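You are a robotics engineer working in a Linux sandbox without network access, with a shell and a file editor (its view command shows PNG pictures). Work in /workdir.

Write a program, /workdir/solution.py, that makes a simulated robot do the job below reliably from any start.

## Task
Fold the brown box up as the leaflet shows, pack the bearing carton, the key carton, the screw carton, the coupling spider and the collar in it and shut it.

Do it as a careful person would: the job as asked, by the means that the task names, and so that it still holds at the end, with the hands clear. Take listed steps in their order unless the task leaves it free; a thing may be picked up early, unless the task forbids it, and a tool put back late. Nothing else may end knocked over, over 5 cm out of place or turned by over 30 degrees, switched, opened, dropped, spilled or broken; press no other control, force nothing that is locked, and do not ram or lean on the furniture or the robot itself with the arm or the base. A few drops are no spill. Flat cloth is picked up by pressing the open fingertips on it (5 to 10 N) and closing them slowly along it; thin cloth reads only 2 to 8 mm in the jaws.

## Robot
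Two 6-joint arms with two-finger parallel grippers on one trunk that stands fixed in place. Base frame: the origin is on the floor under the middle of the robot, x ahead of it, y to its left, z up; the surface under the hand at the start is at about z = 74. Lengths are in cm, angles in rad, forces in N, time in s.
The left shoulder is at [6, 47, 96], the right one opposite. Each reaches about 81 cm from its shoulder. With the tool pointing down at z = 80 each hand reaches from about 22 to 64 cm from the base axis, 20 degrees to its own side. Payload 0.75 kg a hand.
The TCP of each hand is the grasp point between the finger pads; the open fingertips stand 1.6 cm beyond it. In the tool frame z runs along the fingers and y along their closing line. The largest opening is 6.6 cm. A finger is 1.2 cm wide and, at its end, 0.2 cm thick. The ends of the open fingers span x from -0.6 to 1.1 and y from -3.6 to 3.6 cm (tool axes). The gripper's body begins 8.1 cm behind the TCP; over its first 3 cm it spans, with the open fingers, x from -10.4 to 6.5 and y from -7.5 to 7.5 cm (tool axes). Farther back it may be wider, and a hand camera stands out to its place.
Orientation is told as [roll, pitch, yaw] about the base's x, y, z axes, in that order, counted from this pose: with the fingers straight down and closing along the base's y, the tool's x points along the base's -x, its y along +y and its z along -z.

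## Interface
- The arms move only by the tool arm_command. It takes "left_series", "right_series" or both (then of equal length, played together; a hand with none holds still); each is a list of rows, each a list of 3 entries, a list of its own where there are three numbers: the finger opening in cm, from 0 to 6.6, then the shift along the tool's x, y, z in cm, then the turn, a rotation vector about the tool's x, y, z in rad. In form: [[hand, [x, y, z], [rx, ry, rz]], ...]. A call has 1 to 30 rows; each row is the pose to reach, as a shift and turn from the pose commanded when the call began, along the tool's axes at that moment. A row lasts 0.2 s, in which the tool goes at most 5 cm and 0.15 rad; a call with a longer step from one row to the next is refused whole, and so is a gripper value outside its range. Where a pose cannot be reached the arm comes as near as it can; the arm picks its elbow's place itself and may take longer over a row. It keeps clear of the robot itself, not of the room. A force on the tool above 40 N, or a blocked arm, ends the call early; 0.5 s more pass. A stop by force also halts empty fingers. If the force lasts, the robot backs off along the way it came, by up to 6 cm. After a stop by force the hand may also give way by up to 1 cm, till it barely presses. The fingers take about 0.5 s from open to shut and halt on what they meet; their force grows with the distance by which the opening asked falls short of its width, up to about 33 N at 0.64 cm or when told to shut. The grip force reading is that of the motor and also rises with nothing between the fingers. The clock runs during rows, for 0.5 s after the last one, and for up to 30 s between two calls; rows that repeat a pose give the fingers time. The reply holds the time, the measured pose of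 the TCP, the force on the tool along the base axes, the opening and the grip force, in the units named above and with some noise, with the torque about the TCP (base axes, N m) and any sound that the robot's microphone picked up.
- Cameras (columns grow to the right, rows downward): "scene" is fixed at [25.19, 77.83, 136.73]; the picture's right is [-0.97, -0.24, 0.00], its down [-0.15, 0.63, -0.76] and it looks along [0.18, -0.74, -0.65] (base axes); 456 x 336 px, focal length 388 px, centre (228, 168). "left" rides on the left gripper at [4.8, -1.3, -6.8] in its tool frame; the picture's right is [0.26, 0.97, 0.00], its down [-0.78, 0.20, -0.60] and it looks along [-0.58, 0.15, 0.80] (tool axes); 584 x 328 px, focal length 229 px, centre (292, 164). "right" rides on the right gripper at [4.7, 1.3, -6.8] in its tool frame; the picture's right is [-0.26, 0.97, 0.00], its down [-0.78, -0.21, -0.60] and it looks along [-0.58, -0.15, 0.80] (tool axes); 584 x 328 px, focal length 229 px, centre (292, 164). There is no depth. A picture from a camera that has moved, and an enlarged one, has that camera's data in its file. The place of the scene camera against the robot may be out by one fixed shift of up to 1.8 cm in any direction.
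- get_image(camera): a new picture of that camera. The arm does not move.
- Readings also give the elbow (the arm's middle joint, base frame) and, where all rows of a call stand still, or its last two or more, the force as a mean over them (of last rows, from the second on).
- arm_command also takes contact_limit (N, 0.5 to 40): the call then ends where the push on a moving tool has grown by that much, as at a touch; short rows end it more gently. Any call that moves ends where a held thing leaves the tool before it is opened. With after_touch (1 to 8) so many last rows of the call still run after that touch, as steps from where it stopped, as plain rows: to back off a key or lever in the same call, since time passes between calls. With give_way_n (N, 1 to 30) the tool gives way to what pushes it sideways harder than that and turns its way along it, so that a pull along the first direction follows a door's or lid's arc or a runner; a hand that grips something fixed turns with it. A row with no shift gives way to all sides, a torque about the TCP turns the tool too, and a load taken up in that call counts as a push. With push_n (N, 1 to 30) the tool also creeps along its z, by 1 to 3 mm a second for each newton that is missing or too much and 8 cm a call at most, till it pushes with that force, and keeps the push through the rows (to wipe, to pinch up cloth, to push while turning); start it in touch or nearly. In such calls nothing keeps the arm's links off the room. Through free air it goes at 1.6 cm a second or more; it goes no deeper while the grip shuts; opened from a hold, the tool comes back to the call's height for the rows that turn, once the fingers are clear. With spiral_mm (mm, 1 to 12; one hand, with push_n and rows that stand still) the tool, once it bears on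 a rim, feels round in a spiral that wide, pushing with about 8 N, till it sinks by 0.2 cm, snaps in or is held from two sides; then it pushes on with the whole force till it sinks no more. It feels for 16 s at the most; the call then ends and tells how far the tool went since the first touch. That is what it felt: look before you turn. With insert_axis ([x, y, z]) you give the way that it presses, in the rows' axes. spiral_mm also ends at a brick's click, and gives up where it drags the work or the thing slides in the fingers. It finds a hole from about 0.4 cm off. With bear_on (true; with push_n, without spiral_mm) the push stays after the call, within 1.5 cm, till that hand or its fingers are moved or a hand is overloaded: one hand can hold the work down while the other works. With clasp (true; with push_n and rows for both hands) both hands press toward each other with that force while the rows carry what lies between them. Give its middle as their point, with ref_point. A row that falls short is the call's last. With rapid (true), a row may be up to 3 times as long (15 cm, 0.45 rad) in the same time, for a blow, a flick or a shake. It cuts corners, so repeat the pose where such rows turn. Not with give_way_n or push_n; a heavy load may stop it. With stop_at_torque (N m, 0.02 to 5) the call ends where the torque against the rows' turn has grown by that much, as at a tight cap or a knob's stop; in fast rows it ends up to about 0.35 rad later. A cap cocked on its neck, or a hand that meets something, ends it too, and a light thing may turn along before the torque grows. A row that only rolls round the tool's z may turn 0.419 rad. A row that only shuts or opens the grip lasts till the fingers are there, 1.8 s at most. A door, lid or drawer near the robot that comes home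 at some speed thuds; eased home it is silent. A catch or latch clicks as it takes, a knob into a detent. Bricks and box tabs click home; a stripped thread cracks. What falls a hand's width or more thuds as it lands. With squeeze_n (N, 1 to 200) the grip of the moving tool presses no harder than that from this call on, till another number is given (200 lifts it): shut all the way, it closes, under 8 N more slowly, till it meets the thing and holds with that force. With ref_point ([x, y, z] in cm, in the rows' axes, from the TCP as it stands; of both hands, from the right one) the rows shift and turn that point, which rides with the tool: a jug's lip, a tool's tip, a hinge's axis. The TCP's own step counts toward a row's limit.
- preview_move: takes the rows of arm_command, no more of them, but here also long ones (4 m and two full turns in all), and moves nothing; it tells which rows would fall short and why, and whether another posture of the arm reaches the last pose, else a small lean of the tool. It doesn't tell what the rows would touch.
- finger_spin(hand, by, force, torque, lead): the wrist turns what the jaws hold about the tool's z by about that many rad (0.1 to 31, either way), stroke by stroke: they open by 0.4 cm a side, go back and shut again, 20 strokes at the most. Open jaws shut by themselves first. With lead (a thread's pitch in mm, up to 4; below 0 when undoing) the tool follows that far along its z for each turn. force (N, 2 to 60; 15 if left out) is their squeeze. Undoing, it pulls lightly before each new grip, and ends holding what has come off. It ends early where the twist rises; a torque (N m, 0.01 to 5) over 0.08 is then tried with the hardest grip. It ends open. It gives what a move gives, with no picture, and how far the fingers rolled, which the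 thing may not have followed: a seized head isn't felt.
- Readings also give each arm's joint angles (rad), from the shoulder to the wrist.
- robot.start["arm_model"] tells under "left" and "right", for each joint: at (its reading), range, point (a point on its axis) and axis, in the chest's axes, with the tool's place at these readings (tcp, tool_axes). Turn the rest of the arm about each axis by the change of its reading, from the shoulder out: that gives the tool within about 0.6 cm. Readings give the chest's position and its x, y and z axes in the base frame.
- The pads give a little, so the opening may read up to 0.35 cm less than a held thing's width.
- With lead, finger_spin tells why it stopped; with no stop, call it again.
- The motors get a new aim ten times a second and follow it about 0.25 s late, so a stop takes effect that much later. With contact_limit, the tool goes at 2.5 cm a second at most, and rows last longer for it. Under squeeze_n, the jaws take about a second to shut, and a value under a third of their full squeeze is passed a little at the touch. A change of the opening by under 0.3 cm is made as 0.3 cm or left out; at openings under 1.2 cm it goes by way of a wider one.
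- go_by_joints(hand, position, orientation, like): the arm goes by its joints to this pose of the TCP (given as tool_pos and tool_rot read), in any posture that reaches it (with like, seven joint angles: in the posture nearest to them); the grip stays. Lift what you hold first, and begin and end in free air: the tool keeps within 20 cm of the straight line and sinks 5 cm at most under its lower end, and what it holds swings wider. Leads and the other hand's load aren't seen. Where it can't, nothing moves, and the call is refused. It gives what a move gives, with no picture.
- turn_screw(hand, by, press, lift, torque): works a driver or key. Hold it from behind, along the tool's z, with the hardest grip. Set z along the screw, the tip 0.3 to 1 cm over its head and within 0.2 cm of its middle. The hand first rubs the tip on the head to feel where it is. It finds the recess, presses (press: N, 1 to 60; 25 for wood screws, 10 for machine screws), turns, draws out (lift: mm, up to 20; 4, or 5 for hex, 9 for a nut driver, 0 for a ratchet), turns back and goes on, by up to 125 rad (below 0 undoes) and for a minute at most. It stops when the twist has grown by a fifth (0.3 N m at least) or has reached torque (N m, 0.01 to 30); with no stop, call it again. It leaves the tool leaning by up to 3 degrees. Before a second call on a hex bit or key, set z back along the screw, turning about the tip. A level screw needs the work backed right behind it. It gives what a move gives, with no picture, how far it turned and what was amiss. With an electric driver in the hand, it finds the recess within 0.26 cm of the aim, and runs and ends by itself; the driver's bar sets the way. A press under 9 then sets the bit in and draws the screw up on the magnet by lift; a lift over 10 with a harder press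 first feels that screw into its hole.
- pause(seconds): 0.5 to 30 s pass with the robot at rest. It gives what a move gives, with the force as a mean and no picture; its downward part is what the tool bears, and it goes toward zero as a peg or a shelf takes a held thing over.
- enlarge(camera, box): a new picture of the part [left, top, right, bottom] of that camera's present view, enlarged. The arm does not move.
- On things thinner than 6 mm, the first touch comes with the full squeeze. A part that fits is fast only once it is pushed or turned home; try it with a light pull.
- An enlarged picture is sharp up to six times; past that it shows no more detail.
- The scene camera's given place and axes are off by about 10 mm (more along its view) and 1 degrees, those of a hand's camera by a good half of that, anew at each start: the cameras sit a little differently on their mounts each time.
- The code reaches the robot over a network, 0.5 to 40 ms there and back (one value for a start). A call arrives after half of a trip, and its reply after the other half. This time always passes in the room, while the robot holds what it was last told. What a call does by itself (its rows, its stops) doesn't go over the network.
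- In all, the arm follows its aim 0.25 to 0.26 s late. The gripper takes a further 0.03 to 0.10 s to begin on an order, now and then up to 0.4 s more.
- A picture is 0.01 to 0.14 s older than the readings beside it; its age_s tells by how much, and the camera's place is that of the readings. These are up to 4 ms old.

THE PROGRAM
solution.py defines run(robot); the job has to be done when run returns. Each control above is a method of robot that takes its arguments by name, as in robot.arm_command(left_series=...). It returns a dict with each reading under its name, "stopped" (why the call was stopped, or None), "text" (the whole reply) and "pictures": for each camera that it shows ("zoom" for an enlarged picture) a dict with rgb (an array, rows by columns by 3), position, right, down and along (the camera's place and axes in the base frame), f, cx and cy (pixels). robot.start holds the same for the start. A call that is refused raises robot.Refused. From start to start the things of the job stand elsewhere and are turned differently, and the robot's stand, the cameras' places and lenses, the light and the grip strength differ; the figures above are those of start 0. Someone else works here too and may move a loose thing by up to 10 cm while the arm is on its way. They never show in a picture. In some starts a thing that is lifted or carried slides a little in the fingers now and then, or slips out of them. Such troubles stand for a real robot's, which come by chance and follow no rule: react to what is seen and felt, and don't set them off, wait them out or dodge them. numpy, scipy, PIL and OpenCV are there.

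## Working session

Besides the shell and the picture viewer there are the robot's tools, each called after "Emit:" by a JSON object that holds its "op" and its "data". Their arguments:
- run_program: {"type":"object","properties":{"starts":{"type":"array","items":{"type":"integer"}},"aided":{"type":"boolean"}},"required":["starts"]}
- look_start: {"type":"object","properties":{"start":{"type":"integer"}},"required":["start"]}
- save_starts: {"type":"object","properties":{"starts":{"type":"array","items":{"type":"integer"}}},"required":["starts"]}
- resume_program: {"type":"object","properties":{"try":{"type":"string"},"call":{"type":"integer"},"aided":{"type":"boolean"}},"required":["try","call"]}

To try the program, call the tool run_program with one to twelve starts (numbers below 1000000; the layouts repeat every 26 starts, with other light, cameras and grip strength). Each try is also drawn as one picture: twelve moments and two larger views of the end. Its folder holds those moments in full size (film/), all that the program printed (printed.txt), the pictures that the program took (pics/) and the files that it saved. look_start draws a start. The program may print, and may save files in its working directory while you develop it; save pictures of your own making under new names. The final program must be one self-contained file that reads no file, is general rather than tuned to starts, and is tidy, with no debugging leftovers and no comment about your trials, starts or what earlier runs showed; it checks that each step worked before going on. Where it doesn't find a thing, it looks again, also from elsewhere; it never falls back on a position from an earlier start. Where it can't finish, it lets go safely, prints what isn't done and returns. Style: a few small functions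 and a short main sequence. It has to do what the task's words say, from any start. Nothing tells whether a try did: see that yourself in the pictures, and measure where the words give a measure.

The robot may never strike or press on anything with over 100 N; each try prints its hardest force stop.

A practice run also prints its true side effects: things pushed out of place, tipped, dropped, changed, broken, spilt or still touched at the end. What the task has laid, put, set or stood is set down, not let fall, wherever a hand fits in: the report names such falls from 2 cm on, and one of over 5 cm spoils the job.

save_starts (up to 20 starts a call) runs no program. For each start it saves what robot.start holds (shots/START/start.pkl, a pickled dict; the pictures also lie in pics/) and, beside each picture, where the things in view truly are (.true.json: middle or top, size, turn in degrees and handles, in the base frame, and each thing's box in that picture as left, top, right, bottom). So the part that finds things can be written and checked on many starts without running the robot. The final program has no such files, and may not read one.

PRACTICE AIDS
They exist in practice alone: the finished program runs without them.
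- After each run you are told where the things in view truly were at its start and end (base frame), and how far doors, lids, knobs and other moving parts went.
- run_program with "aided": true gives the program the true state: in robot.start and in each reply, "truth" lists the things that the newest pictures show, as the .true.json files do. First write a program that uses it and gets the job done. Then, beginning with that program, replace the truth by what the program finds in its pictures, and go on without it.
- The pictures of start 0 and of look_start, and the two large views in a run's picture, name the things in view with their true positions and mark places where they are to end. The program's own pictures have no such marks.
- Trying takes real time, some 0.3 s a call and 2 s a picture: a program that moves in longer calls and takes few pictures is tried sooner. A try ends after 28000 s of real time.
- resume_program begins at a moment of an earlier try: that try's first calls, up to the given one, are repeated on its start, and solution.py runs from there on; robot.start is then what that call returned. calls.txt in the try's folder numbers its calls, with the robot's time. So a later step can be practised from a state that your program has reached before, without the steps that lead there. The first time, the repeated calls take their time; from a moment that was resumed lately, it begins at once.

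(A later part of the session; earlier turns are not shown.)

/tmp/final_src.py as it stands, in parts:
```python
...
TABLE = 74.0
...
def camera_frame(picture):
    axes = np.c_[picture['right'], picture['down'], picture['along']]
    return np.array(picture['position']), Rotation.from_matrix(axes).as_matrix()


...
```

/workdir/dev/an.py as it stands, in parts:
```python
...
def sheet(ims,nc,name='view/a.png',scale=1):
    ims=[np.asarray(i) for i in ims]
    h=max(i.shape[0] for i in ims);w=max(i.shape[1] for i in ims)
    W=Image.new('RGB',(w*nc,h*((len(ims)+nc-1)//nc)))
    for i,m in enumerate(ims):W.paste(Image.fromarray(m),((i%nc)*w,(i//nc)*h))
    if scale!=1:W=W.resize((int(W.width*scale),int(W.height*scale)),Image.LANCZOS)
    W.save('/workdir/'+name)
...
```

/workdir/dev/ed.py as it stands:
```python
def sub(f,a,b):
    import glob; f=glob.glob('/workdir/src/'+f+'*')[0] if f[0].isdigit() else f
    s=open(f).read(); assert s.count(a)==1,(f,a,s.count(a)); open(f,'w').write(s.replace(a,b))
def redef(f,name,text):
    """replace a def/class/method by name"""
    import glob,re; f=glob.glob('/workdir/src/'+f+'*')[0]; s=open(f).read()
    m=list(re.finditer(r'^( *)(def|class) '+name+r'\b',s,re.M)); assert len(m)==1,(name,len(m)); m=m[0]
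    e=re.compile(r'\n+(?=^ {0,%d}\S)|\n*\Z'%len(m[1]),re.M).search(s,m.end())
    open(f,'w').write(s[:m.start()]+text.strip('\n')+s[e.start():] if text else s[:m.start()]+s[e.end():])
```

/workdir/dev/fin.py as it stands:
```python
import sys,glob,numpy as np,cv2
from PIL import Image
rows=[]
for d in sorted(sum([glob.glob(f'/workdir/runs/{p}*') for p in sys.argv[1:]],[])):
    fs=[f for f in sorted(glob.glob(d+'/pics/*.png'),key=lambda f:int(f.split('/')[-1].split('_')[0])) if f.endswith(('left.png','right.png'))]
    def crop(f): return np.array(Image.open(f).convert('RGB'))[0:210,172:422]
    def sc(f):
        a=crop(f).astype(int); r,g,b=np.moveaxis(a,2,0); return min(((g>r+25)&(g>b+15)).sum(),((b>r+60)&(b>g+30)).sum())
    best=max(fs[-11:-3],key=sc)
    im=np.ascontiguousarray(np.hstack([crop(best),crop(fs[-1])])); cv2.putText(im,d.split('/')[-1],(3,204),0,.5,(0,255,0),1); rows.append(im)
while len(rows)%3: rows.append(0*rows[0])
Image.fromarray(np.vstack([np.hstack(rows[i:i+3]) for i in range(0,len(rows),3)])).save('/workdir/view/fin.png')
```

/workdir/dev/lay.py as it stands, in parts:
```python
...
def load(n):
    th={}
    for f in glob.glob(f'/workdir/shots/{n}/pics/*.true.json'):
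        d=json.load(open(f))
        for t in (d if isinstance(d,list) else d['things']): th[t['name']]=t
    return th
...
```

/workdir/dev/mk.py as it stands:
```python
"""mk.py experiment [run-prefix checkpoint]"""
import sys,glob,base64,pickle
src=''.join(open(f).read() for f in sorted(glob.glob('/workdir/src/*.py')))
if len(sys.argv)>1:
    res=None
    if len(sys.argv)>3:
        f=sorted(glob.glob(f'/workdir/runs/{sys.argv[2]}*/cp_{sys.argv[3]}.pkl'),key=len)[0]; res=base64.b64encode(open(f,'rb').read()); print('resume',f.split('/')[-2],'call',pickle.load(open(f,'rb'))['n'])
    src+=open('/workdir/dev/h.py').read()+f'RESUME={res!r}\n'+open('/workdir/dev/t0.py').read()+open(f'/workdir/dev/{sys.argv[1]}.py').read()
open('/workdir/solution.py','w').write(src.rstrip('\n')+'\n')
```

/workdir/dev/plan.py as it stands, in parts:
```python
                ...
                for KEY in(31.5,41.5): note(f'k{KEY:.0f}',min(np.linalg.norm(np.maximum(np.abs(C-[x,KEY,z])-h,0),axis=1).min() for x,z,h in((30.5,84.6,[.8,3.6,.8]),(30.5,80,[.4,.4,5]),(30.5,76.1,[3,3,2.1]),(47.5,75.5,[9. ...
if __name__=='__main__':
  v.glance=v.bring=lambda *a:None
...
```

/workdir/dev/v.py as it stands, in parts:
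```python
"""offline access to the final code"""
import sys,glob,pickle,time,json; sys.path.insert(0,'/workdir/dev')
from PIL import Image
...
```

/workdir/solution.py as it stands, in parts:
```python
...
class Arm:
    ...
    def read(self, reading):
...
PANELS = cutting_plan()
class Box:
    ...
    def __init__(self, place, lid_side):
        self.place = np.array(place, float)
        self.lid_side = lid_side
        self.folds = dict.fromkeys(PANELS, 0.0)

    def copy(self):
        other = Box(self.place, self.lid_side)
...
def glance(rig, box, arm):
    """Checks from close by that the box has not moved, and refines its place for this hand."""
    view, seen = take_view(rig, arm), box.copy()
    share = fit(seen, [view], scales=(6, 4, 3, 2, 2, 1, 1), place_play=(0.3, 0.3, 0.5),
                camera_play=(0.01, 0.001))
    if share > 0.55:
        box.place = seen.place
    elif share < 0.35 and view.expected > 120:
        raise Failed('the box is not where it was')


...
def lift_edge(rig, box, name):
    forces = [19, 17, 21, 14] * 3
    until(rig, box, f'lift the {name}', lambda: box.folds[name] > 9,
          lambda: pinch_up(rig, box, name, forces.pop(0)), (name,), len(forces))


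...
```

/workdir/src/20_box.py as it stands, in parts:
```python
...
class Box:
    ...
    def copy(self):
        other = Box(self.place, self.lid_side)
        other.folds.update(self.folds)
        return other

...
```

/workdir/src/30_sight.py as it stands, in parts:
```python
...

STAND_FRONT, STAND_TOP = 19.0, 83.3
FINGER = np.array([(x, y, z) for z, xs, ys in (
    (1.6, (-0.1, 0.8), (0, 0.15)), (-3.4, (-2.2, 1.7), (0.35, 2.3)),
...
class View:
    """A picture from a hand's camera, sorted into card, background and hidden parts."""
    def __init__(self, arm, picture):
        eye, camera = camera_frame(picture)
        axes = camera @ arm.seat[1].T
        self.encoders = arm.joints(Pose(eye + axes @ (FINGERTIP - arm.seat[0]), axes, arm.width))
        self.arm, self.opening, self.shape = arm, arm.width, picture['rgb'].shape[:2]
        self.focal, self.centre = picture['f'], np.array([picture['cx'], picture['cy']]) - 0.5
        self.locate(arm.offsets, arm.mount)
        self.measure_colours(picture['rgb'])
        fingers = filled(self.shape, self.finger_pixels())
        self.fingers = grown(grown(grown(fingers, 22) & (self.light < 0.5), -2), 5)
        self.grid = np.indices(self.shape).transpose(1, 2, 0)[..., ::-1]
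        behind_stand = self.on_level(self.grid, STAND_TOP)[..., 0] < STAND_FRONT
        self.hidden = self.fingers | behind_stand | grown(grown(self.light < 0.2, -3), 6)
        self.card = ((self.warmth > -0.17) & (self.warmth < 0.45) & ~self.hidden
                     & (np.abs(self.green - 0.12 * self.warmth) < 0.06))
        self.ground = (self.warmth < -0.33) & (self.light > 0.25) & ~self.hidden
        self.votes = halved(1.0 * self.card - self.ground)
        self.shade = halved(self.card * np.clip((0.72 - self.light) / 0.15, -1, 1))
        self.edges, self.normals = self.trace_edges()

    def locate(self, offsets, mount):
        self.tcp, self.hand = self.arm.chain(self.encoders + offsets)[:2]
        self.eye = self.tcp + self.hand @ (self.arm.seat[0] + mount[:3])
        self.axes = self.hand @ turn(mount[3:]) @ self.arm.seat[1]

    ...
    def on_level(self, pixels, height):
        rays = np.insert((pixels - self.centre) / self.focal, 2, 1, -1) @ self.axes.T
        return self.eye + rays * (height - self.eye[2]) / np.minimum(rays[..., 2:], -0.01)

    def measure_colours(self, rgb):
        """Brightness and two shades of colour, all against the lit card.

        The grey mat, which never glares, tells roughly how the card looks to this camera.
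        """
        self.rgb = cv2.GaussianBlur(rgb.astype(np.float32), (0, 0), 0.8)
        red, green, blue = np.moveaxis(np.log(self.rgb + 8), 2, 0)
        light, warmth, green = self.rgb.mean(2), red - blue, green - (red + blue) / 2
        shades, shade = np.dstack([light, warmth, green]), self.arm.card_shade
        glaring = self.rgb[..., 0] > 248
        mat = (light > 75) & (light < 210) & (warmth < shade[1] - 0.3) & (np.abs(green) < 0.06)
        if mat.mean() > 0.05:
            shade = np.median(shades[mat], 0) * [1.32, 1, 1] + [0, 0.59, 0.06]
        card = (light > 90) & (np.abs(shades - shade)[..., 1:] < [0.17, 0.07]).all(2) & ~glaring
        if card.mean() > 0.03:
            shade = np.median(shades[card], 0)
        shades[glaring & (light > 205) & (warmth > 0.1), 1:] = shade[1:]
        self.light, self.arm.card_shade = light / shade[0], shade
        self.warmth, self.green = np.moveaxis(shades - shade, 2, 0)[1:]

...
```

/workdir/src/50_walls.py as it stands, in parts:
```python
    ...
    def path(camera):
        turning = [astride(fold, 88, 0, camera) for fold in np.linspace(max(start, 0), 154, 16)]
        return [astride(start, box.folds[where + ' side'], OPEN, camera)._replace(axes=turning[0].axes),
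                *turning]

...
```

View /workdir/view/a.png

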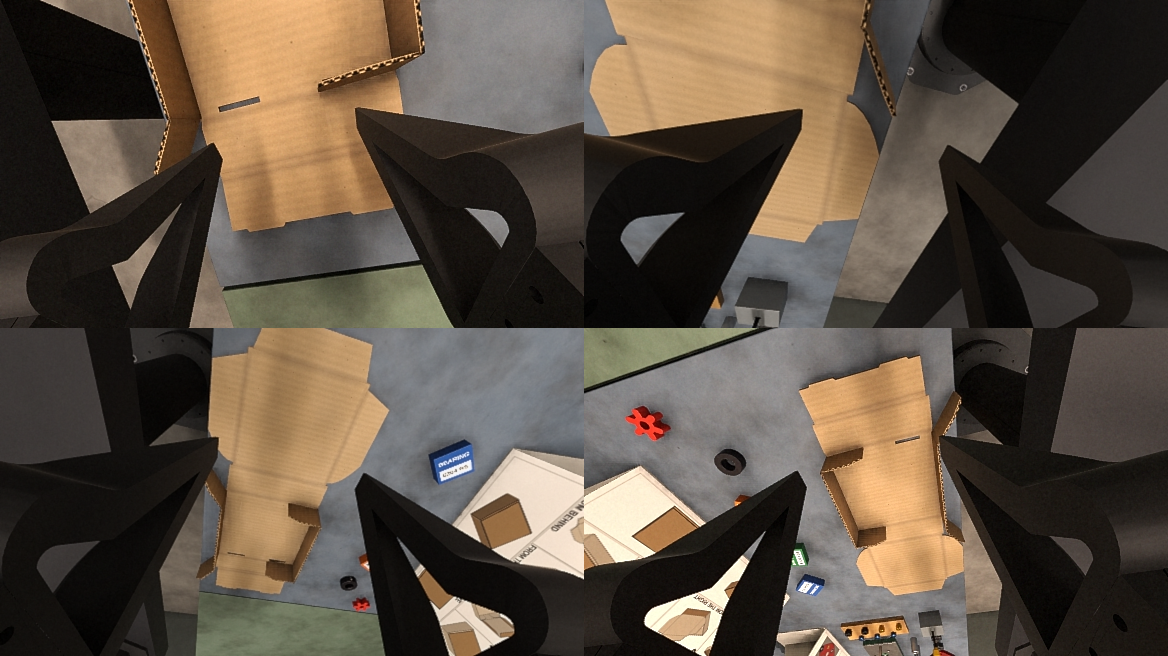

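```bash
cd /workdir; cat > dev/shade.py <<'E'
"""shade.py run hand : replays the colour reference through an unaided run"""
import sys; sys.path.insert(0,'/workdir/dev')
from v import *
from types import SimpleNamespace as NS
def files(d,h): return [f for f in sorted(glob.glob(d+f'/pics/*_{h}.png'),key=lambda f:int(f.split('/')[-1].split('_')[0])) if '/000_' not in f]
def replay(d,h):
    arm=NS(card_shade=np.array([165,.47,.06])); out=[]
    for f in files(d,h):
        v=View.__new__(View); v.arm=arm; v.measure_colours(np.array(Image.open(f).convert('RGB'))); out.append((f.split('/')[-1],arm.card_shade.copy(),v))
    return out
if __name__=='__main__':
    R=replay('/workdir/runs/'+sys.argv[1],sys.argv[2])
    for n,s,v in R[-12:]: print(n,s)
    v=R[-2][2]; im=np.zeros((328,584,3),np.uint8)
    im[(v.warmth>-.17)&(v.warmth<.45)&(np.abs(v.green-.12*v.warmth)<.06)]=(220,160,60); im[(v.warmth<-.33)&(v.light>.25)]=(60,90,220)
    sheet([im,np.uint8(v.rgb)],2)
    for p in ((330,190),(270,80),(285,120),(180,260),(100,60),(250,180)): print(p,v.light[p[::-1]].round(2),v.warmth[p[::-1]].round(2),v.green[p[::-1]].round(2))
E
python dev/shade.py 093_start1020 left
```

```text
323_left.png [140.3    0.6    0.06]
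341_left.png [142.63   0.58   0.06]
345_left.png [136.94   0.59   0.06]
360_left.png [147.41   0.57   0.06]
374_left.png [156.55   0.78   0.06]
381_left.png [141.48   0.57   0.06]
394_left.png [150.06   0.79   0.06]
401_left.png [154.99   0.57   0.06]
414_left.png [134.98   0.78   0.06]
421_left.png [135.     0.58   0.06]
434_left.png [145.88   0.78   0.06]
441_left.png [138.27   0.57   0.06]
(330, 190) 0.72 -0.57 -0.05
(270, 80) 0.79 -0.25 -0.02
(285, 120) 0.26 -0.61 -0.06
(180, 260) 0.8 -0.88 -0.07
(100, 60) 1.13 -0.25 -0.01
(250, 180) 0.98 -0.21 0.0
```

View /workdir/view/a.png

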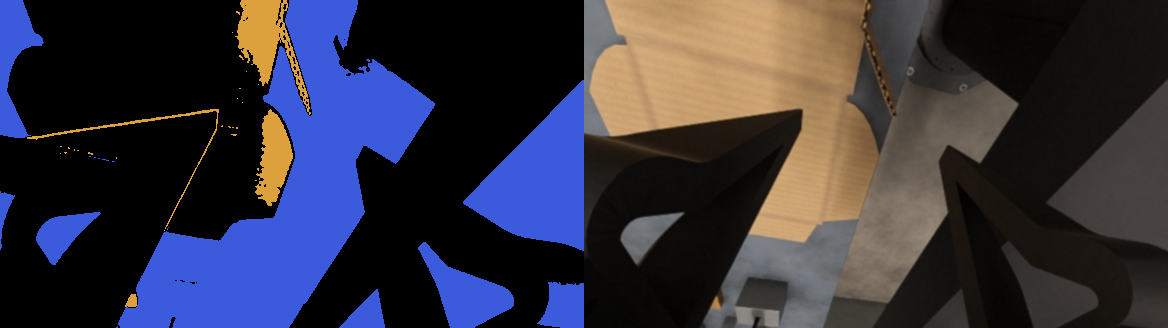

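```bash
cd /workdir; python - <<'E'
import sys; sys.path.insert(0,'dev')
from ed import *
sub('30',"STAND_FRONT, STAND_TOP = 19.0, 83.3\n","STAND_FRONT, STAND_TOP, TABLE_FRONT = 19.0, 83.3, 28.0\n")
sub('30',"""        self.locate(arm.offsets, arm.mount)
        self.measure_colours(picture['rgb'])""","""        self.grid = np.indices(self.shape).transpose(1, 2, 0)[..., ::-1]
        self.locate(arm.offsets, arm.mount)
        self.measure_colours(picture['rgb'])""")
sub('30',"""-2), 5)
        self.grid = np.indices(self.shape).transpose(1, 2, 0)[..., ::-1]
""","""-2), 5)
""")
sub('30',"""(np.abs(green) < 0.06)
        if mat.mean()""","""(np.abs(green) < 0.06)
        mat &= self.on_level(self.grid, TABLE)[..., 0] > TABLE_FRONT
        if mat.mean()""")
E
cat runs/093_start1020/pics/434_left.json | tr -d ' \n' | cut -c1-400; echo
cat > dev/shade.py <<'E'
"""replays the colour reference through runs: spread of the card's warmth, old against new"""
import sys; sys.path.insert(0,'/workdir/dev')
import v as V
from v import *
from types import SimpleNamespace as NS
GRID=np.indices((328,584)).transpose(1,2,0)[::2,::2,::-1]
def files(d,h): return [f for f in sorted(glob.glob(d+f'/pics/*_{h}.png'),key=lambda f:int(f.split('/')[-1].split('_')[0])) if '/000_' not in f]
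for d in sorted(sum([glob.glob(f'/workdir/runs/{p}*') for p in sys.argv[1:]],[])):
    o=[]
    for h in('left','right'):
        arms={t:NS(card_shade=np.array([165,.47,.06])) for t in(-1e9,28)}; S={t:[] for t in arms}; fs=files(d,h)
        for f in fs:
            j=json.load(open(f[:-3]+'json')); rgb=np.array(Image.open(f).convert('RGB'))[::2,::2]
            for t,arm in arms.items():
                V.TABLE_FRONT=t; w=View.__new__(View); w.arm=arm; w.eye,w.axes=camera_frame(j); w.focal=j['f']; w.centre=np.array([j['cx'],j['cy']]); w.grid=GRID
                w.measure_colours(rgb); S[t].append(arm.card_shade[1])
        for t in S:
            e=np.array(S[t])-np.median(S[t]); o.append('%+.2f..%+.2f'%(e.min(),e.max())+(' '+fs[np.abs(e).argmax()].split('/')[-1] if t>0 and np.abs(e).max()>.13 else ''))
        o.append('|')
    print(d.split('/')[-1][9:],*o,flush=True)
E
(timeout 550 python dev/shade.py 093 079_start6 > /tmp/s1.txt &  timeout 550 python dev/shade.py 086 092 > /tmp/s2.txt; wait); cat /tmp/s1.txt /tmp/s2.txt
```

```text
{"position":[29.18,1.79,91.6],"right":[-0.9498,-0.3008,0.0864],"down":[-0.1922,0.7785,0.5974],"along":[-0.247,0.5508,-0.7972],"f":229.4,"cx":292.0,"cy":164.0,"age_s":0.09}

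6 -0.04..+0.05 -0.04..+0.05 | -0.04..+0.06 -0.04..+0.06 |
1014 -0.05..+0.05 -0.05..+0.05 | -0.02..+0.24 -0.02..+0.06 |
1015 -0.03..+0.06 -0.03..+0.05 | -0.04..+0.22 -0.04..+0.05 |
1016 -0.03..+0.07 -0.03..+0.05 | -0.04..+0.06 -0.04..+0.06 |
1017 -0.03..+0.05 -0.03..+0.05 | -0.03..+0.06 -0.03..+0.06 |
1018 -0.10..+0.06 -0.06..+0.06 | -0.04..+0.06 -0.03..+0.18 066_right.png |
1019 -0.13..+0.11 -0.14..+0.11 1158_left.png | -0.06..+0.12 -0.06..+0.05 |
1020 -0.03..+0.21 -0.03..+0.03 | -0.05..+0.03 -0.05..+0.03 |
1021 -0.05..+0.05 -0.05..+0.05 | -0.05..+0.06 -0.05..+0.06 |
1022 -0.16..+0.14 -0.16..+0.04 902_left.png | -0.06..+0.05 -0.06..+0.05 |
1023 -0.04..+0.06 -0.05..+0.06 | -0.03..+0.21 -0.03..+0.05 |
1024 -0.03..+0.05 -0.03..+0.05 | -0.03..+0.05 -0.03..+0.05 |
1025 -0.03..+0.06 -0.03..+0.06 | -0.03..+0.05 -0.04..+0.05 |
200 -0.03..+0.05 -0.03..+0.05 | -0.02..+0.05 -0.02..+0.05 |
213 -0.02..+0.05 -0.02..+0.05 | -0.03..+0.06 -0.03..+0.06 |
233 -0.04..+0.05 -0.04..+0.04 | -0.06..+0.06 -0.06..+0.06 |
234 -0.04..+0.06 -0.04..+0.06 | -0.03..+0.23 -0.02..+0.11 |
243 -0.03..+0.05 -0.03..+0.05 | -0.04..+0.23 -0.04..+0.06 |
47 -0.04..+0.05 -0.04..+0.05 | -0.05..+0.05 -0.05..+0.05 |
1006 -0.03..+0.05 -0.03..+0.05 | -0.04..+0.06 -0.04..+0.05 |
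1007 -0.03..+0.05 -0.03..+0.05 | -0.07..+0.06 -0.08..+0.06 |
1008 -0.17..+0.06 -0.17..+0.06 1074_left.png | -0.03..+0.06 -0.03..+0.05 |
1009 -0.05..+0.04 -0.05..+0.04 | -0.04..+0.05 -0.04..+0.05 |
1010 -0.03..+0.05 -0.03..+0.05 | -0.04..+0.05 -0.04..+0.05 |
1011 -0.07..+0.05 -0.07..+0.05 | -0.05..+0.20 -0.05..+0.06 |
1012 -0.03..+0.21 -0.03..+0.21 773_left.png | -0.04..+0.23 -0.04..+0.04 |
1013 -0.02..+0.05 -0.02..+0.05 | -0.02..+0.06 -0.02..+0.06 |
```

```bash
cd /workdir; python - <<'E'
import sys; sys.path.insert(0,'dev')
from ed import *
sub('20',"""        self.folds = dict.fromkeys(PANELS, 0.0)
""","""        self.folds = dict.fromkeys(PANELS, 0.0)
        self.doubted_place = np.full(3, np.inf)
""")
sub('32','''refines its place for this hand."""''','''refines its place for this hand.

    A doubt that a look from farther off has cleared is not raised again at the same place.
    """''')
sub('32',"""    elif share < 0.35 and view.expected > 120:
""","""    elif share < 0.35 and view.expected > 120 and np.abs(box.place - box.doubted_place).max() > 1.5:
        box.doubted_place = box.place.copy()
""")
sub('40',"[19, 17, 21, 14] * 3","[19, 17, 21, 14] * 5")
sub('dev/fin.py',"best=max(fs[-11:-3],key=sc)","best=max(fs[-5:-3],key=sc)")
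sub('dev/fin.py',"[0:210,172:422]","[70:230,212:412]")
sub('dev/fin.py',"(3,204)","(3,14)")
E
python dev/mk.py; awk 'length>104' solution.py; python -c "import ast;ast.parse(open('solution.py').read())"; cp solution.py dev/final_v2.py; python dev/fin.py 093
```

```text
(no output)
```

View /workdir/view/fin.png

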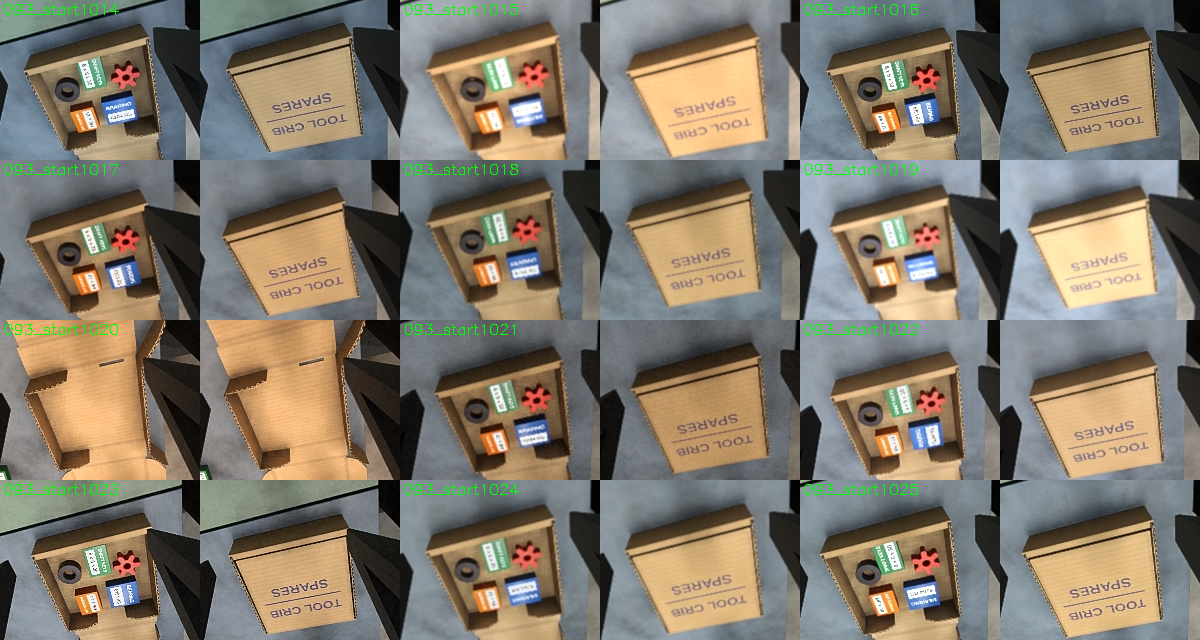

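Emit:
{"op": "run_program", "data": {"starts": [1020,1046,1072,1098]}}

```text
start 1020: the program ran to its end; ended at 1918 s after 941 calls; force stops 0; side effects: none; picture: runs/094_start1020/film.png
truly, at the start (base frame, cm): brown box middle [42.2, -0.7, 74.1], turned 3.0 degrees; bearing carton middle [61.6, 16.3, 74.9], turned 44.0 degrees; brown box inside top [42.2, -0.6, 74.3], turned 3.0 degrees; key carton middle [59.5, 4.9, 74.9], turned -103.0 degrees; screw carton middle [61.3, -8.9, 75.0], turned -30.0 degrees; coupling spider middle [66.6, -26.4, 74.8], turned -161.0 degrees; collar middle [59.5, -18.1, 74.8], turned -173.0 degrees; bush plate middle [35.0, 75.5, 75.9], turned -90.0 degrees; spacer sleeve middle [42.5, 62.0, 76.1], turned -90.0 degrees; star knob middle [35.0, 60.0, 75.1], turned -90.0 degrees; centre locator middle [45.5, 74.5, 75.3], turned -90.0 degrees; spacer sleeve middle [42.5, 55.5, 76.1], turned -90.0 degrees; screw block middle [45.8, 82.5, 75.4], turned -90.0 degrees; star knob middle [35.0, 52.2, 75.1], turned -90.0 degrees; yellow hex key middle [35.5, 41.5, 80.0], turned -90.0 degrees; jig base middle [53.5, 61.0, 78.3], turned -90.0 degrees
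truly, at the end (base frame, cm): brown box wall top middle [33.7, -13.6, 79.0], turned to 90.2 degrees (shut 90.0, open 0.0); brown box front wall middle [33.7, -14.0, 76.6], turned to 89.4 degrees (shut 90.0, open 0.0); brown box lid flap middle [33.6, -12.8, 76.9], turned to 86.9 degrees (shut 90.0, open 0.0); brown box inner wall middle [33.6, -13.3, 76.6], turned to 88.9 degrees (shut 90.0, open 0.0); yellow hex key middle [35.5, 41.5, 80.0], turned -90.0 degrees; brown box lid middle [33.5, -4.6, 78.9], turned to 92.8 degrees (shut 90.0, open 0.0); brown box left lid wing middle [25.8, -5.0, 77.1], turned to 89.1 degrees (shut 90.0, open 0.0); brown box left side middle [25.4, -5.4, 76.6], turned to 89.8 degrees (shut 90.0, open 0.0); brown box back wall middle [33.4, 3.5, 76.6], turned to 87.4 degrees (shut 90.0, open 0.0); key block middle [35.5, 41.5, 76.1], turned -90.0 degrees; brown box right side middle [41.7, -5.2, 76.6], turned to 90.0 degrees (shut 90.0, open 0.0); small drill bush middle [44.8, 41.0, 75.7], turned -90.0 degrees; small drill bush middle [49.9, 41.0, 75.7], turned -90.0 degrees; rest button middle [47.4, 46.0, 75.5], turned -90.0 degrees; star knob middle [35.0, 52.2, 75.1], turned -90.0 degrees; large drill bush middle [55.0, 41.0, 75.7], turned -90.0 degrees
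truly, parts that move: brown box lid flap turns from 90 (shut) to 0 (open) degrees: 0 at the start, 0 to 124.3 on the way, 86.9 at the end; brown box left side turns from 90 (shut) to 0 (open) degrees: 0 at the start, 0 to 156.6 on the way, 89.8 at the end; brown box left back ear turns from 90 (shut) to 0 (open) degrees: 0 at the start, -65.1 to 154.1 on the way, 89.4 at the end; brown box left front ear turns from 90 (shut) to 0 (open) degrees: -0 at the start, -65.1 to 153.1 on the way, 89.6 at the end; brown box back wall turns from 90 (shut) to 0 (open) degrees: -0 at the start, -1.2 to 90.5 on the way, 87.4 at the end; brown box left lid wing turns from 90 (shut) to 0 (open) degrees: 0 at the start, 0 to 153.5 on the way, 89.1 at the end; brown box front wall turns from 90 (shut) to 0 (open) degrees: -0 at the start, -0.2 to 90.6 on the way, 89.4 at the end; brown box lid turns from 90 (shut) to 0 (open) degrees: 0 at the start, -4.6 to 92.8 on the way, 92.8 at the end
While trying to pack the parts: the bearing carton is not in the fingers

start 1046: the program ran to its end; ended at 1777 s after 850 calls; force stops 0; side effects: none; picture: runs/094_start1046/film.png
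truly, at the start (base frame, cm): brown box middle [42.2, -0.7, 74.1], turned 3.0 degrees; bearing carton middle [61.6, 16.3, 74.9], turned 44.0 degrees; brown box inside top [42.2, -0.5, 74.3], turned 3.0 degrees; key carton middle [59.5, 4.9, 74.9], turned -103.0 degrees; screw carton middle [61.3, -8.9, 75.0], turned -30.0 degrees; coupling spider middle [66.7, -26.3, 74.8], turned -161.0 degrees; collar middle [59.5, -18.1, 74.8], turned -173.0 degrees; brown box lid middle [41.1, 20.9, 74.1], turned to 0.0 degrees (shut 90.0, open 0.0); brown box back wall middle [41.6, 10.4, 74.1], turned to -0.0 degrees (shut 90.0, open 0.0); brown box left lid wing middle [31.5, 20.7, 74.1], turned to 0.0 degrees (shut 90.0, open 0.0); brown box left back ear middle [31.1, 9.8, 74.1], turned to 0.0 degrees (shut 90.0, open 0.0); brown box right lid wing middle [50.6, 21.7, 74.1], turned to 0.0 degrees (shut 90.0, open 0.0); brown box right back ear middle [52.2, 10.8, 74.1], turned to 0.0 degrees (shut 90.0, open 0.0); brown box lid flap middle [40.6, 31.0, 74.1], turned to 0.0 degrees (shut 90.0, open 0.0); yellow hex key middle [35.5, 41.5, 80.0], turned -90.0 degrees; brown box left side middle [31.6, -1.3, 74.1], turned to 0.0 degrees (shut 90.0, open 0.0)
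truly, at the end (base frame, cm): brown box wall top middle [34.0, -13.9, 79.0], turned to 90.0 degrees (shut 90.0, open 0.0); brown box front wall middle [34.0, -14.2, 76.6], turned to 89.4 degrees (shut 90.0, open 0.0); brown box lid flap middle [34.0, -13.1, 76.9], turned to 86.8 degrees (shut 90.0, open 0.0); brown box inner wall middle [34.0, -13.5, 76.6], turned to 89.2 degrees (shut 90.0, open 0.0); yellow hex key middle [35.5, 41.5, 80.0], turned -90.0 degrees; brown box lid middle [33.8, -4.8, 78.9], turned to 92.8 degrees (shut 90.0, open 0.0); brown box left lid wing middle [26.1, -5.3, 77.1], turned to 89.5 degrees (shut 90.0, open 0.0); brown box left side middle [25.7, -5.7, 76.6], turned to 89.3 degrees (shut 90.0, open 0.0); brown box back wall middle [33.6, 3.2, 76.6], turned to 87.4 degrees (shut 90.0, open 0.0); key block middle [35.5, 41.5, 76.1], turned -90.0 degrees; brown box right side middle [42.0, -5.4, 76.6], turned to 90.1 degrees (shut 90.0, open 0.0); small drill bush middle [44.8, 41.0, 75.7], turned -90.0 degrees; small drill bush middle [49.9, 41.0, 75.7], turned -90.0 degrees; rest button middle [47.4, 46.0, 75.5], turned -90.0 degrees; large drill bush middle [55.0, 41.0, 75.7], turned -90.0 degrees; star knob middle [35.0, 52.2, 75.1], turned -90.0 degrees
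truly, parts that move: brown box lid turns from 90 (shut) to 0 (open) degrees: 0 at the start, -3.7 to 92.8 on the way, 92.8 at the end; brown box back wall turns from 90 (shut) to 0 (open) degrees: -0 at the start, -2.3 to 90.5 on the way, 87.4 at the end; brown box left lid wing turns from 90 (shut) to 0 (open) degrees: 0 at the start, 0 to 155.2 on the way, 89.5 at the end; brown box left back ear turns from 90 (shut) to 0 (open) degrees: 0 at the start, -67 to 153.8 on the way, 89.4 at the end; brown box right lid wing turns from 90 (shut) to 0 (open) degrees: 0 at the start, 0 to 163.3 on the way, 96.5 at the end; brown box right back ear turns from 90 (shut) to 0 (open) degrees: 0 at the start, -74.7 to 152.4 on the way, 89.4 at the end; brown box lid flap turns from 90 (shut) to 0 (open) degrees: 0 at the start, 0 to 124.9 on the way, 86.8 at the end; brown box left side turns from 90 (shut) to 0 (open) degrees: 0 at the start, 0 to 157.3 on the way, 89.3 at the end

start 1072: the program ran to its end; ended at 1946 s after 970 calls; force stops 0; side effects: none; picture: runs/094_start1072/film.png
truly, at the start (base frame, cm): brown box middle [42.2, -0.7, 74.1], turned 3.0 degrees; brown box inside top [42.2, -0.5, 74.3], turned 3.0 degrees; screw carton middle [61.3, -8.9, 75.0], turned -30.0 degrees; coupling spider middle [66.7, -26.3, 74.8], turned -161.0 degrees; collar middle [59.5, -18.1, 74.8], turned -173.0 degrees; bush plate middle [35.0, 75.5, 75.9], turned -90.0 degrees; star knob middle [35.0, 60.0, 75.1], turned -90.0 degrees; spacer sleeve middle [42.5, 62.0, 76.1], turned -90.0 degrees; centre locator middle [45.5, 74.5, 75.3], turned -90.0 degrees; spacer sleeve middle [42.5, 55.5, 76.1], turned -90.0 degrees; screw block middle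 [45.8, 82.5, 75.4], turned -90.0 degrees; star knob middle [35.0, 52.2, 75.1], turned -90.0 degrees; jig base middle [53.5, 61.0, 78.3], turned -90.0 degrees; yellow hex key middle [35.5, 41.5, 80.0], turned -90.0 degrees; hub blank middle [56.0, 79.0, 75.4], turned -90.0 degrees; rest button middle [47.4, 46.0, 75.5], turned -90.0 degrees
truly, at the end (base frame, cm): brown box wall top middle [33.5, -13.8, 79.0], turned to 89.9 degrees (shut 90.0, open 0.0); brown box front wall middle [33.5, -14.2, 76.6], turned to 89.4 degrees (shut 90.0, open 0.0); brown box lid flap middle [33.5, -13.0, 76.9], turned to 86.8 degrees (shut 90.0, open 0.0); brown box inner wall middle [33.5, -13.5, 76.6], turned to 89.3 degrees (shut 90.0, open 0.0); yellow hex key middle [35.5, 41.5, 80.0], turned -90.0 degrees; brown box lid middle [33.3, -4.8, 78.9], turned to 92.8 degrees (shut 90.0, open 0.0); brown box left lid wing middle [25.5, -5.3, 77.1], turned to 89.0 degrees (shut 90.0, open 0.0); brown box left side middle [25.1, -5.7, 76.6], turned to 89.3 degrees (shut 90.0, open 0.0); brown box back wall middle [33.0, 3.3, 76.6], turned to 87.4 degrees (shut 90.0, open 0.0); brown box right side middle [41.4, -5.2, 76.6], turned to 90.4 degrees (shut 90.0, open 0.0); key block middle [35.5, 41.5, 76.1], turned -90.0 degrees; small drill bush middle [44.8, 41.0, 75.7], turned -90.0 degrees; small drill bush middle [49.9, 41.0, 75.7], turned -90.0 degrees; rest button middle [47.4, 46.0, 75.5], turned -90.0 degrees; star knob middle [35.0, 52.2, 75.1], turned -90.0 degrees; large drill bush middle [55.0, 41.0, 75.7], turned -90.0 degrees
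truly, parts that move: brown box lid flap turns from 90 (shut) to 0 (open) degrees: 0 at the start, 0 to 125.3 on the way, 86.8 at the end; brown box left side turns from 90 (shut) to 0 (open) degrees: 0 at the start, 0 to 149.9 on the way, 89.3 at the end; brown box left back ear turns from 90 (shut) to 0 (open) degrees: 0 at the start, -41.1 to 153.4 on the way, 89.4 at the end; brown box left front ear turns from 90 (shut) to 0 (open) degrees: -0 at the start, -41.1 to 154.1 on the way, 89.6 at the end; brown box back wall turns from 90 (shut) to 0 (open) degrees: -0 at the start, -4.1 to 90.5 on the way, 87.4 at the end; brown box left lid wing turns from 90 (shut) to 0 (open) degrees: 0 at the start, 0 to 155.9 on the way, 89 at the end; brown box front wall turns from 90 (shut) to 0 (open) degrees: -0 at the start, -0.2 to 90.5 on the way, 89.4 at the end; brown box inner wall turns from 90 (shut) to 0 (open) degrees: 0 at the start, -0.1 to 108.9 on the way, 89.3 at the end

start 1098: the program ran to its end; ended at 1889 s after 921 calls; force stops 0; side effects: none; picture: runs/094_start1098/film.png
truly, at the start (base frame, cm): brown box middle [42.2, -0.7, 74.1], turned 3.0 degrees; bearing carton middle [61.6, 16.3, 74.9], turned 44.0 degrees; brown box inside top [42.2, -0.5, 74.3], turned 3.0 degrees; key carton middle [59.5, 4.9, 74.9], turned -103.0 degrees; screw carton middle [61.3, -8.9, 75.0], turned -30.0 degrees; coupling spider middle [66.7, -26.3, 74.8], turned -161.0 degrees; collar middle [59.5, -18.1, 74.8], turned -173.0 degrees; bush plate middle [35.0, 75.5, 75.9], turned -90.0 degrees; spacer sleeve middle [42.5, 62.0, 76.1], turned -90.0 degrees; star knob middle [35.0, 60.0, 75.1], turned -90.0 degrees; centre locator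 middle [45.5, 74.5, 75.3], turned -90.0 degrees; spacer sleeve middle [42.5, 55.5, 76.1], turned -90.0 degrees; screw block middle [45.8, 82.5, 75.4], turned -90.0 degrees; brown box left front ear middle [32.2, -12.5, 74.1], turned to -0.0 degrees (shut 90.0, open 0.0); star knob middle [35.0, 52.2, 75.1], turned -90.0 degrees; yellow hex key middle [35.5, 41.5, 80.0], turned -90.0 degrees
truly, at the end (base frame, cm): brown box wall top middle [33.7, -13.8, 79.0], turned to 90.2 degrees (shut 90.0, open 0.0); brown box front wall middle [33.7, -14.1, 76.6], turned to 89.4 degrees (shut 90.0, open 0.0); brown box lid flap middle [33.7, -13.0, 76.9], turned to 86.8 degrees (shut 90.0, open 0.0); brown box inner wall middle [33.7, -13.4, 76.6], turned to 88.9 degrees (shut 90.0, open 0.0); yellow hex key middle [35.5, 41.5, 80.0], turned -90.0 degrees; brown box lid middle [33.5, -4.7, 78.9], turned to 92.8 degrees (shut 90.0, open 0.0); brown box left lid wing middle [25.7, -5.2, 77.1], turned to 88.8 degrees (shut 90.0, open 0.0); brown box left side middle [25.3, -5.6, 76.6], turned to 89.3 degrees (shut 90.0, open 0.0); brown box back wall middle [33.3, 3.3, 76.6], turned to 87.4 degrees (shut 90.0, open 0.0); key block middle [35.5, 41.5, 76.1], turned -90.0 degrees; brown box right side middle [41.6, -5.2, 76.6], turned to 90.1 degrees (shut 90.0, open 0.0); small drill bush middle [44.8, 41.0, 75.7], turned -90.0 degrees; small drill bush middle [49.9, 41.0, 75.7], turned -90.0 degrees; rest button middle [47.4, 46.0, 75.5], turned -90.0 degrees; star knob middle [35.0, 52.2, 75.1], turned -90.0 degrees; large drill bush middle [55.0, 41.0, 75.7], turned -90.0 degrees
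truly, parts that move: brown box left front ear turns from 90 (shut) to 0 (open) degrees: -0 at the start, -58.7 to 153.6 on the way, 89.6 at the end; brown box lid flap turns from 90 (shut) to 0 (open) degrees: 0 at the start, 0 to 125.2 on the way, 86.8 at the end; brown box left side turns from 90 (shut) to 0 (open) degrees: 0 at the start, 0 to 154.7 on the way, 89.3 at the end; brown box left back ear turns from 90 (shut) to 0 (open) degrees: 0 at the start, -58.6 to 154 on the way, 89.4 at the end; brown box back wall turns from 90 (shut) to 0 (open) degrees: -0 at the start, -0.5 to 90.5 on the way, 87.4 at the end; brown box left lid wing turns from 90 (shut) to 0 (open) degrees: 0 at the start, 0 to 154.4 on the way, 88.8 at the end; brown box front wall turns from 90 (shut) to 0 (open) degrees: -0 at the start, -0.2 to 90.6 on the way, 89.4 at the end; brown box inner wall turns from 90 (shut) to 0 (open) degrees: 0 at the start, 0 to 109.1 on the way, 88.9 at the end
```

```bash
cd /workdir && cmp solution.py dev/final_v2.py && echo same && python dev/fin.py 094 && wc solution.py
```

```text
same
 1680  9607 76595 solution.py
```

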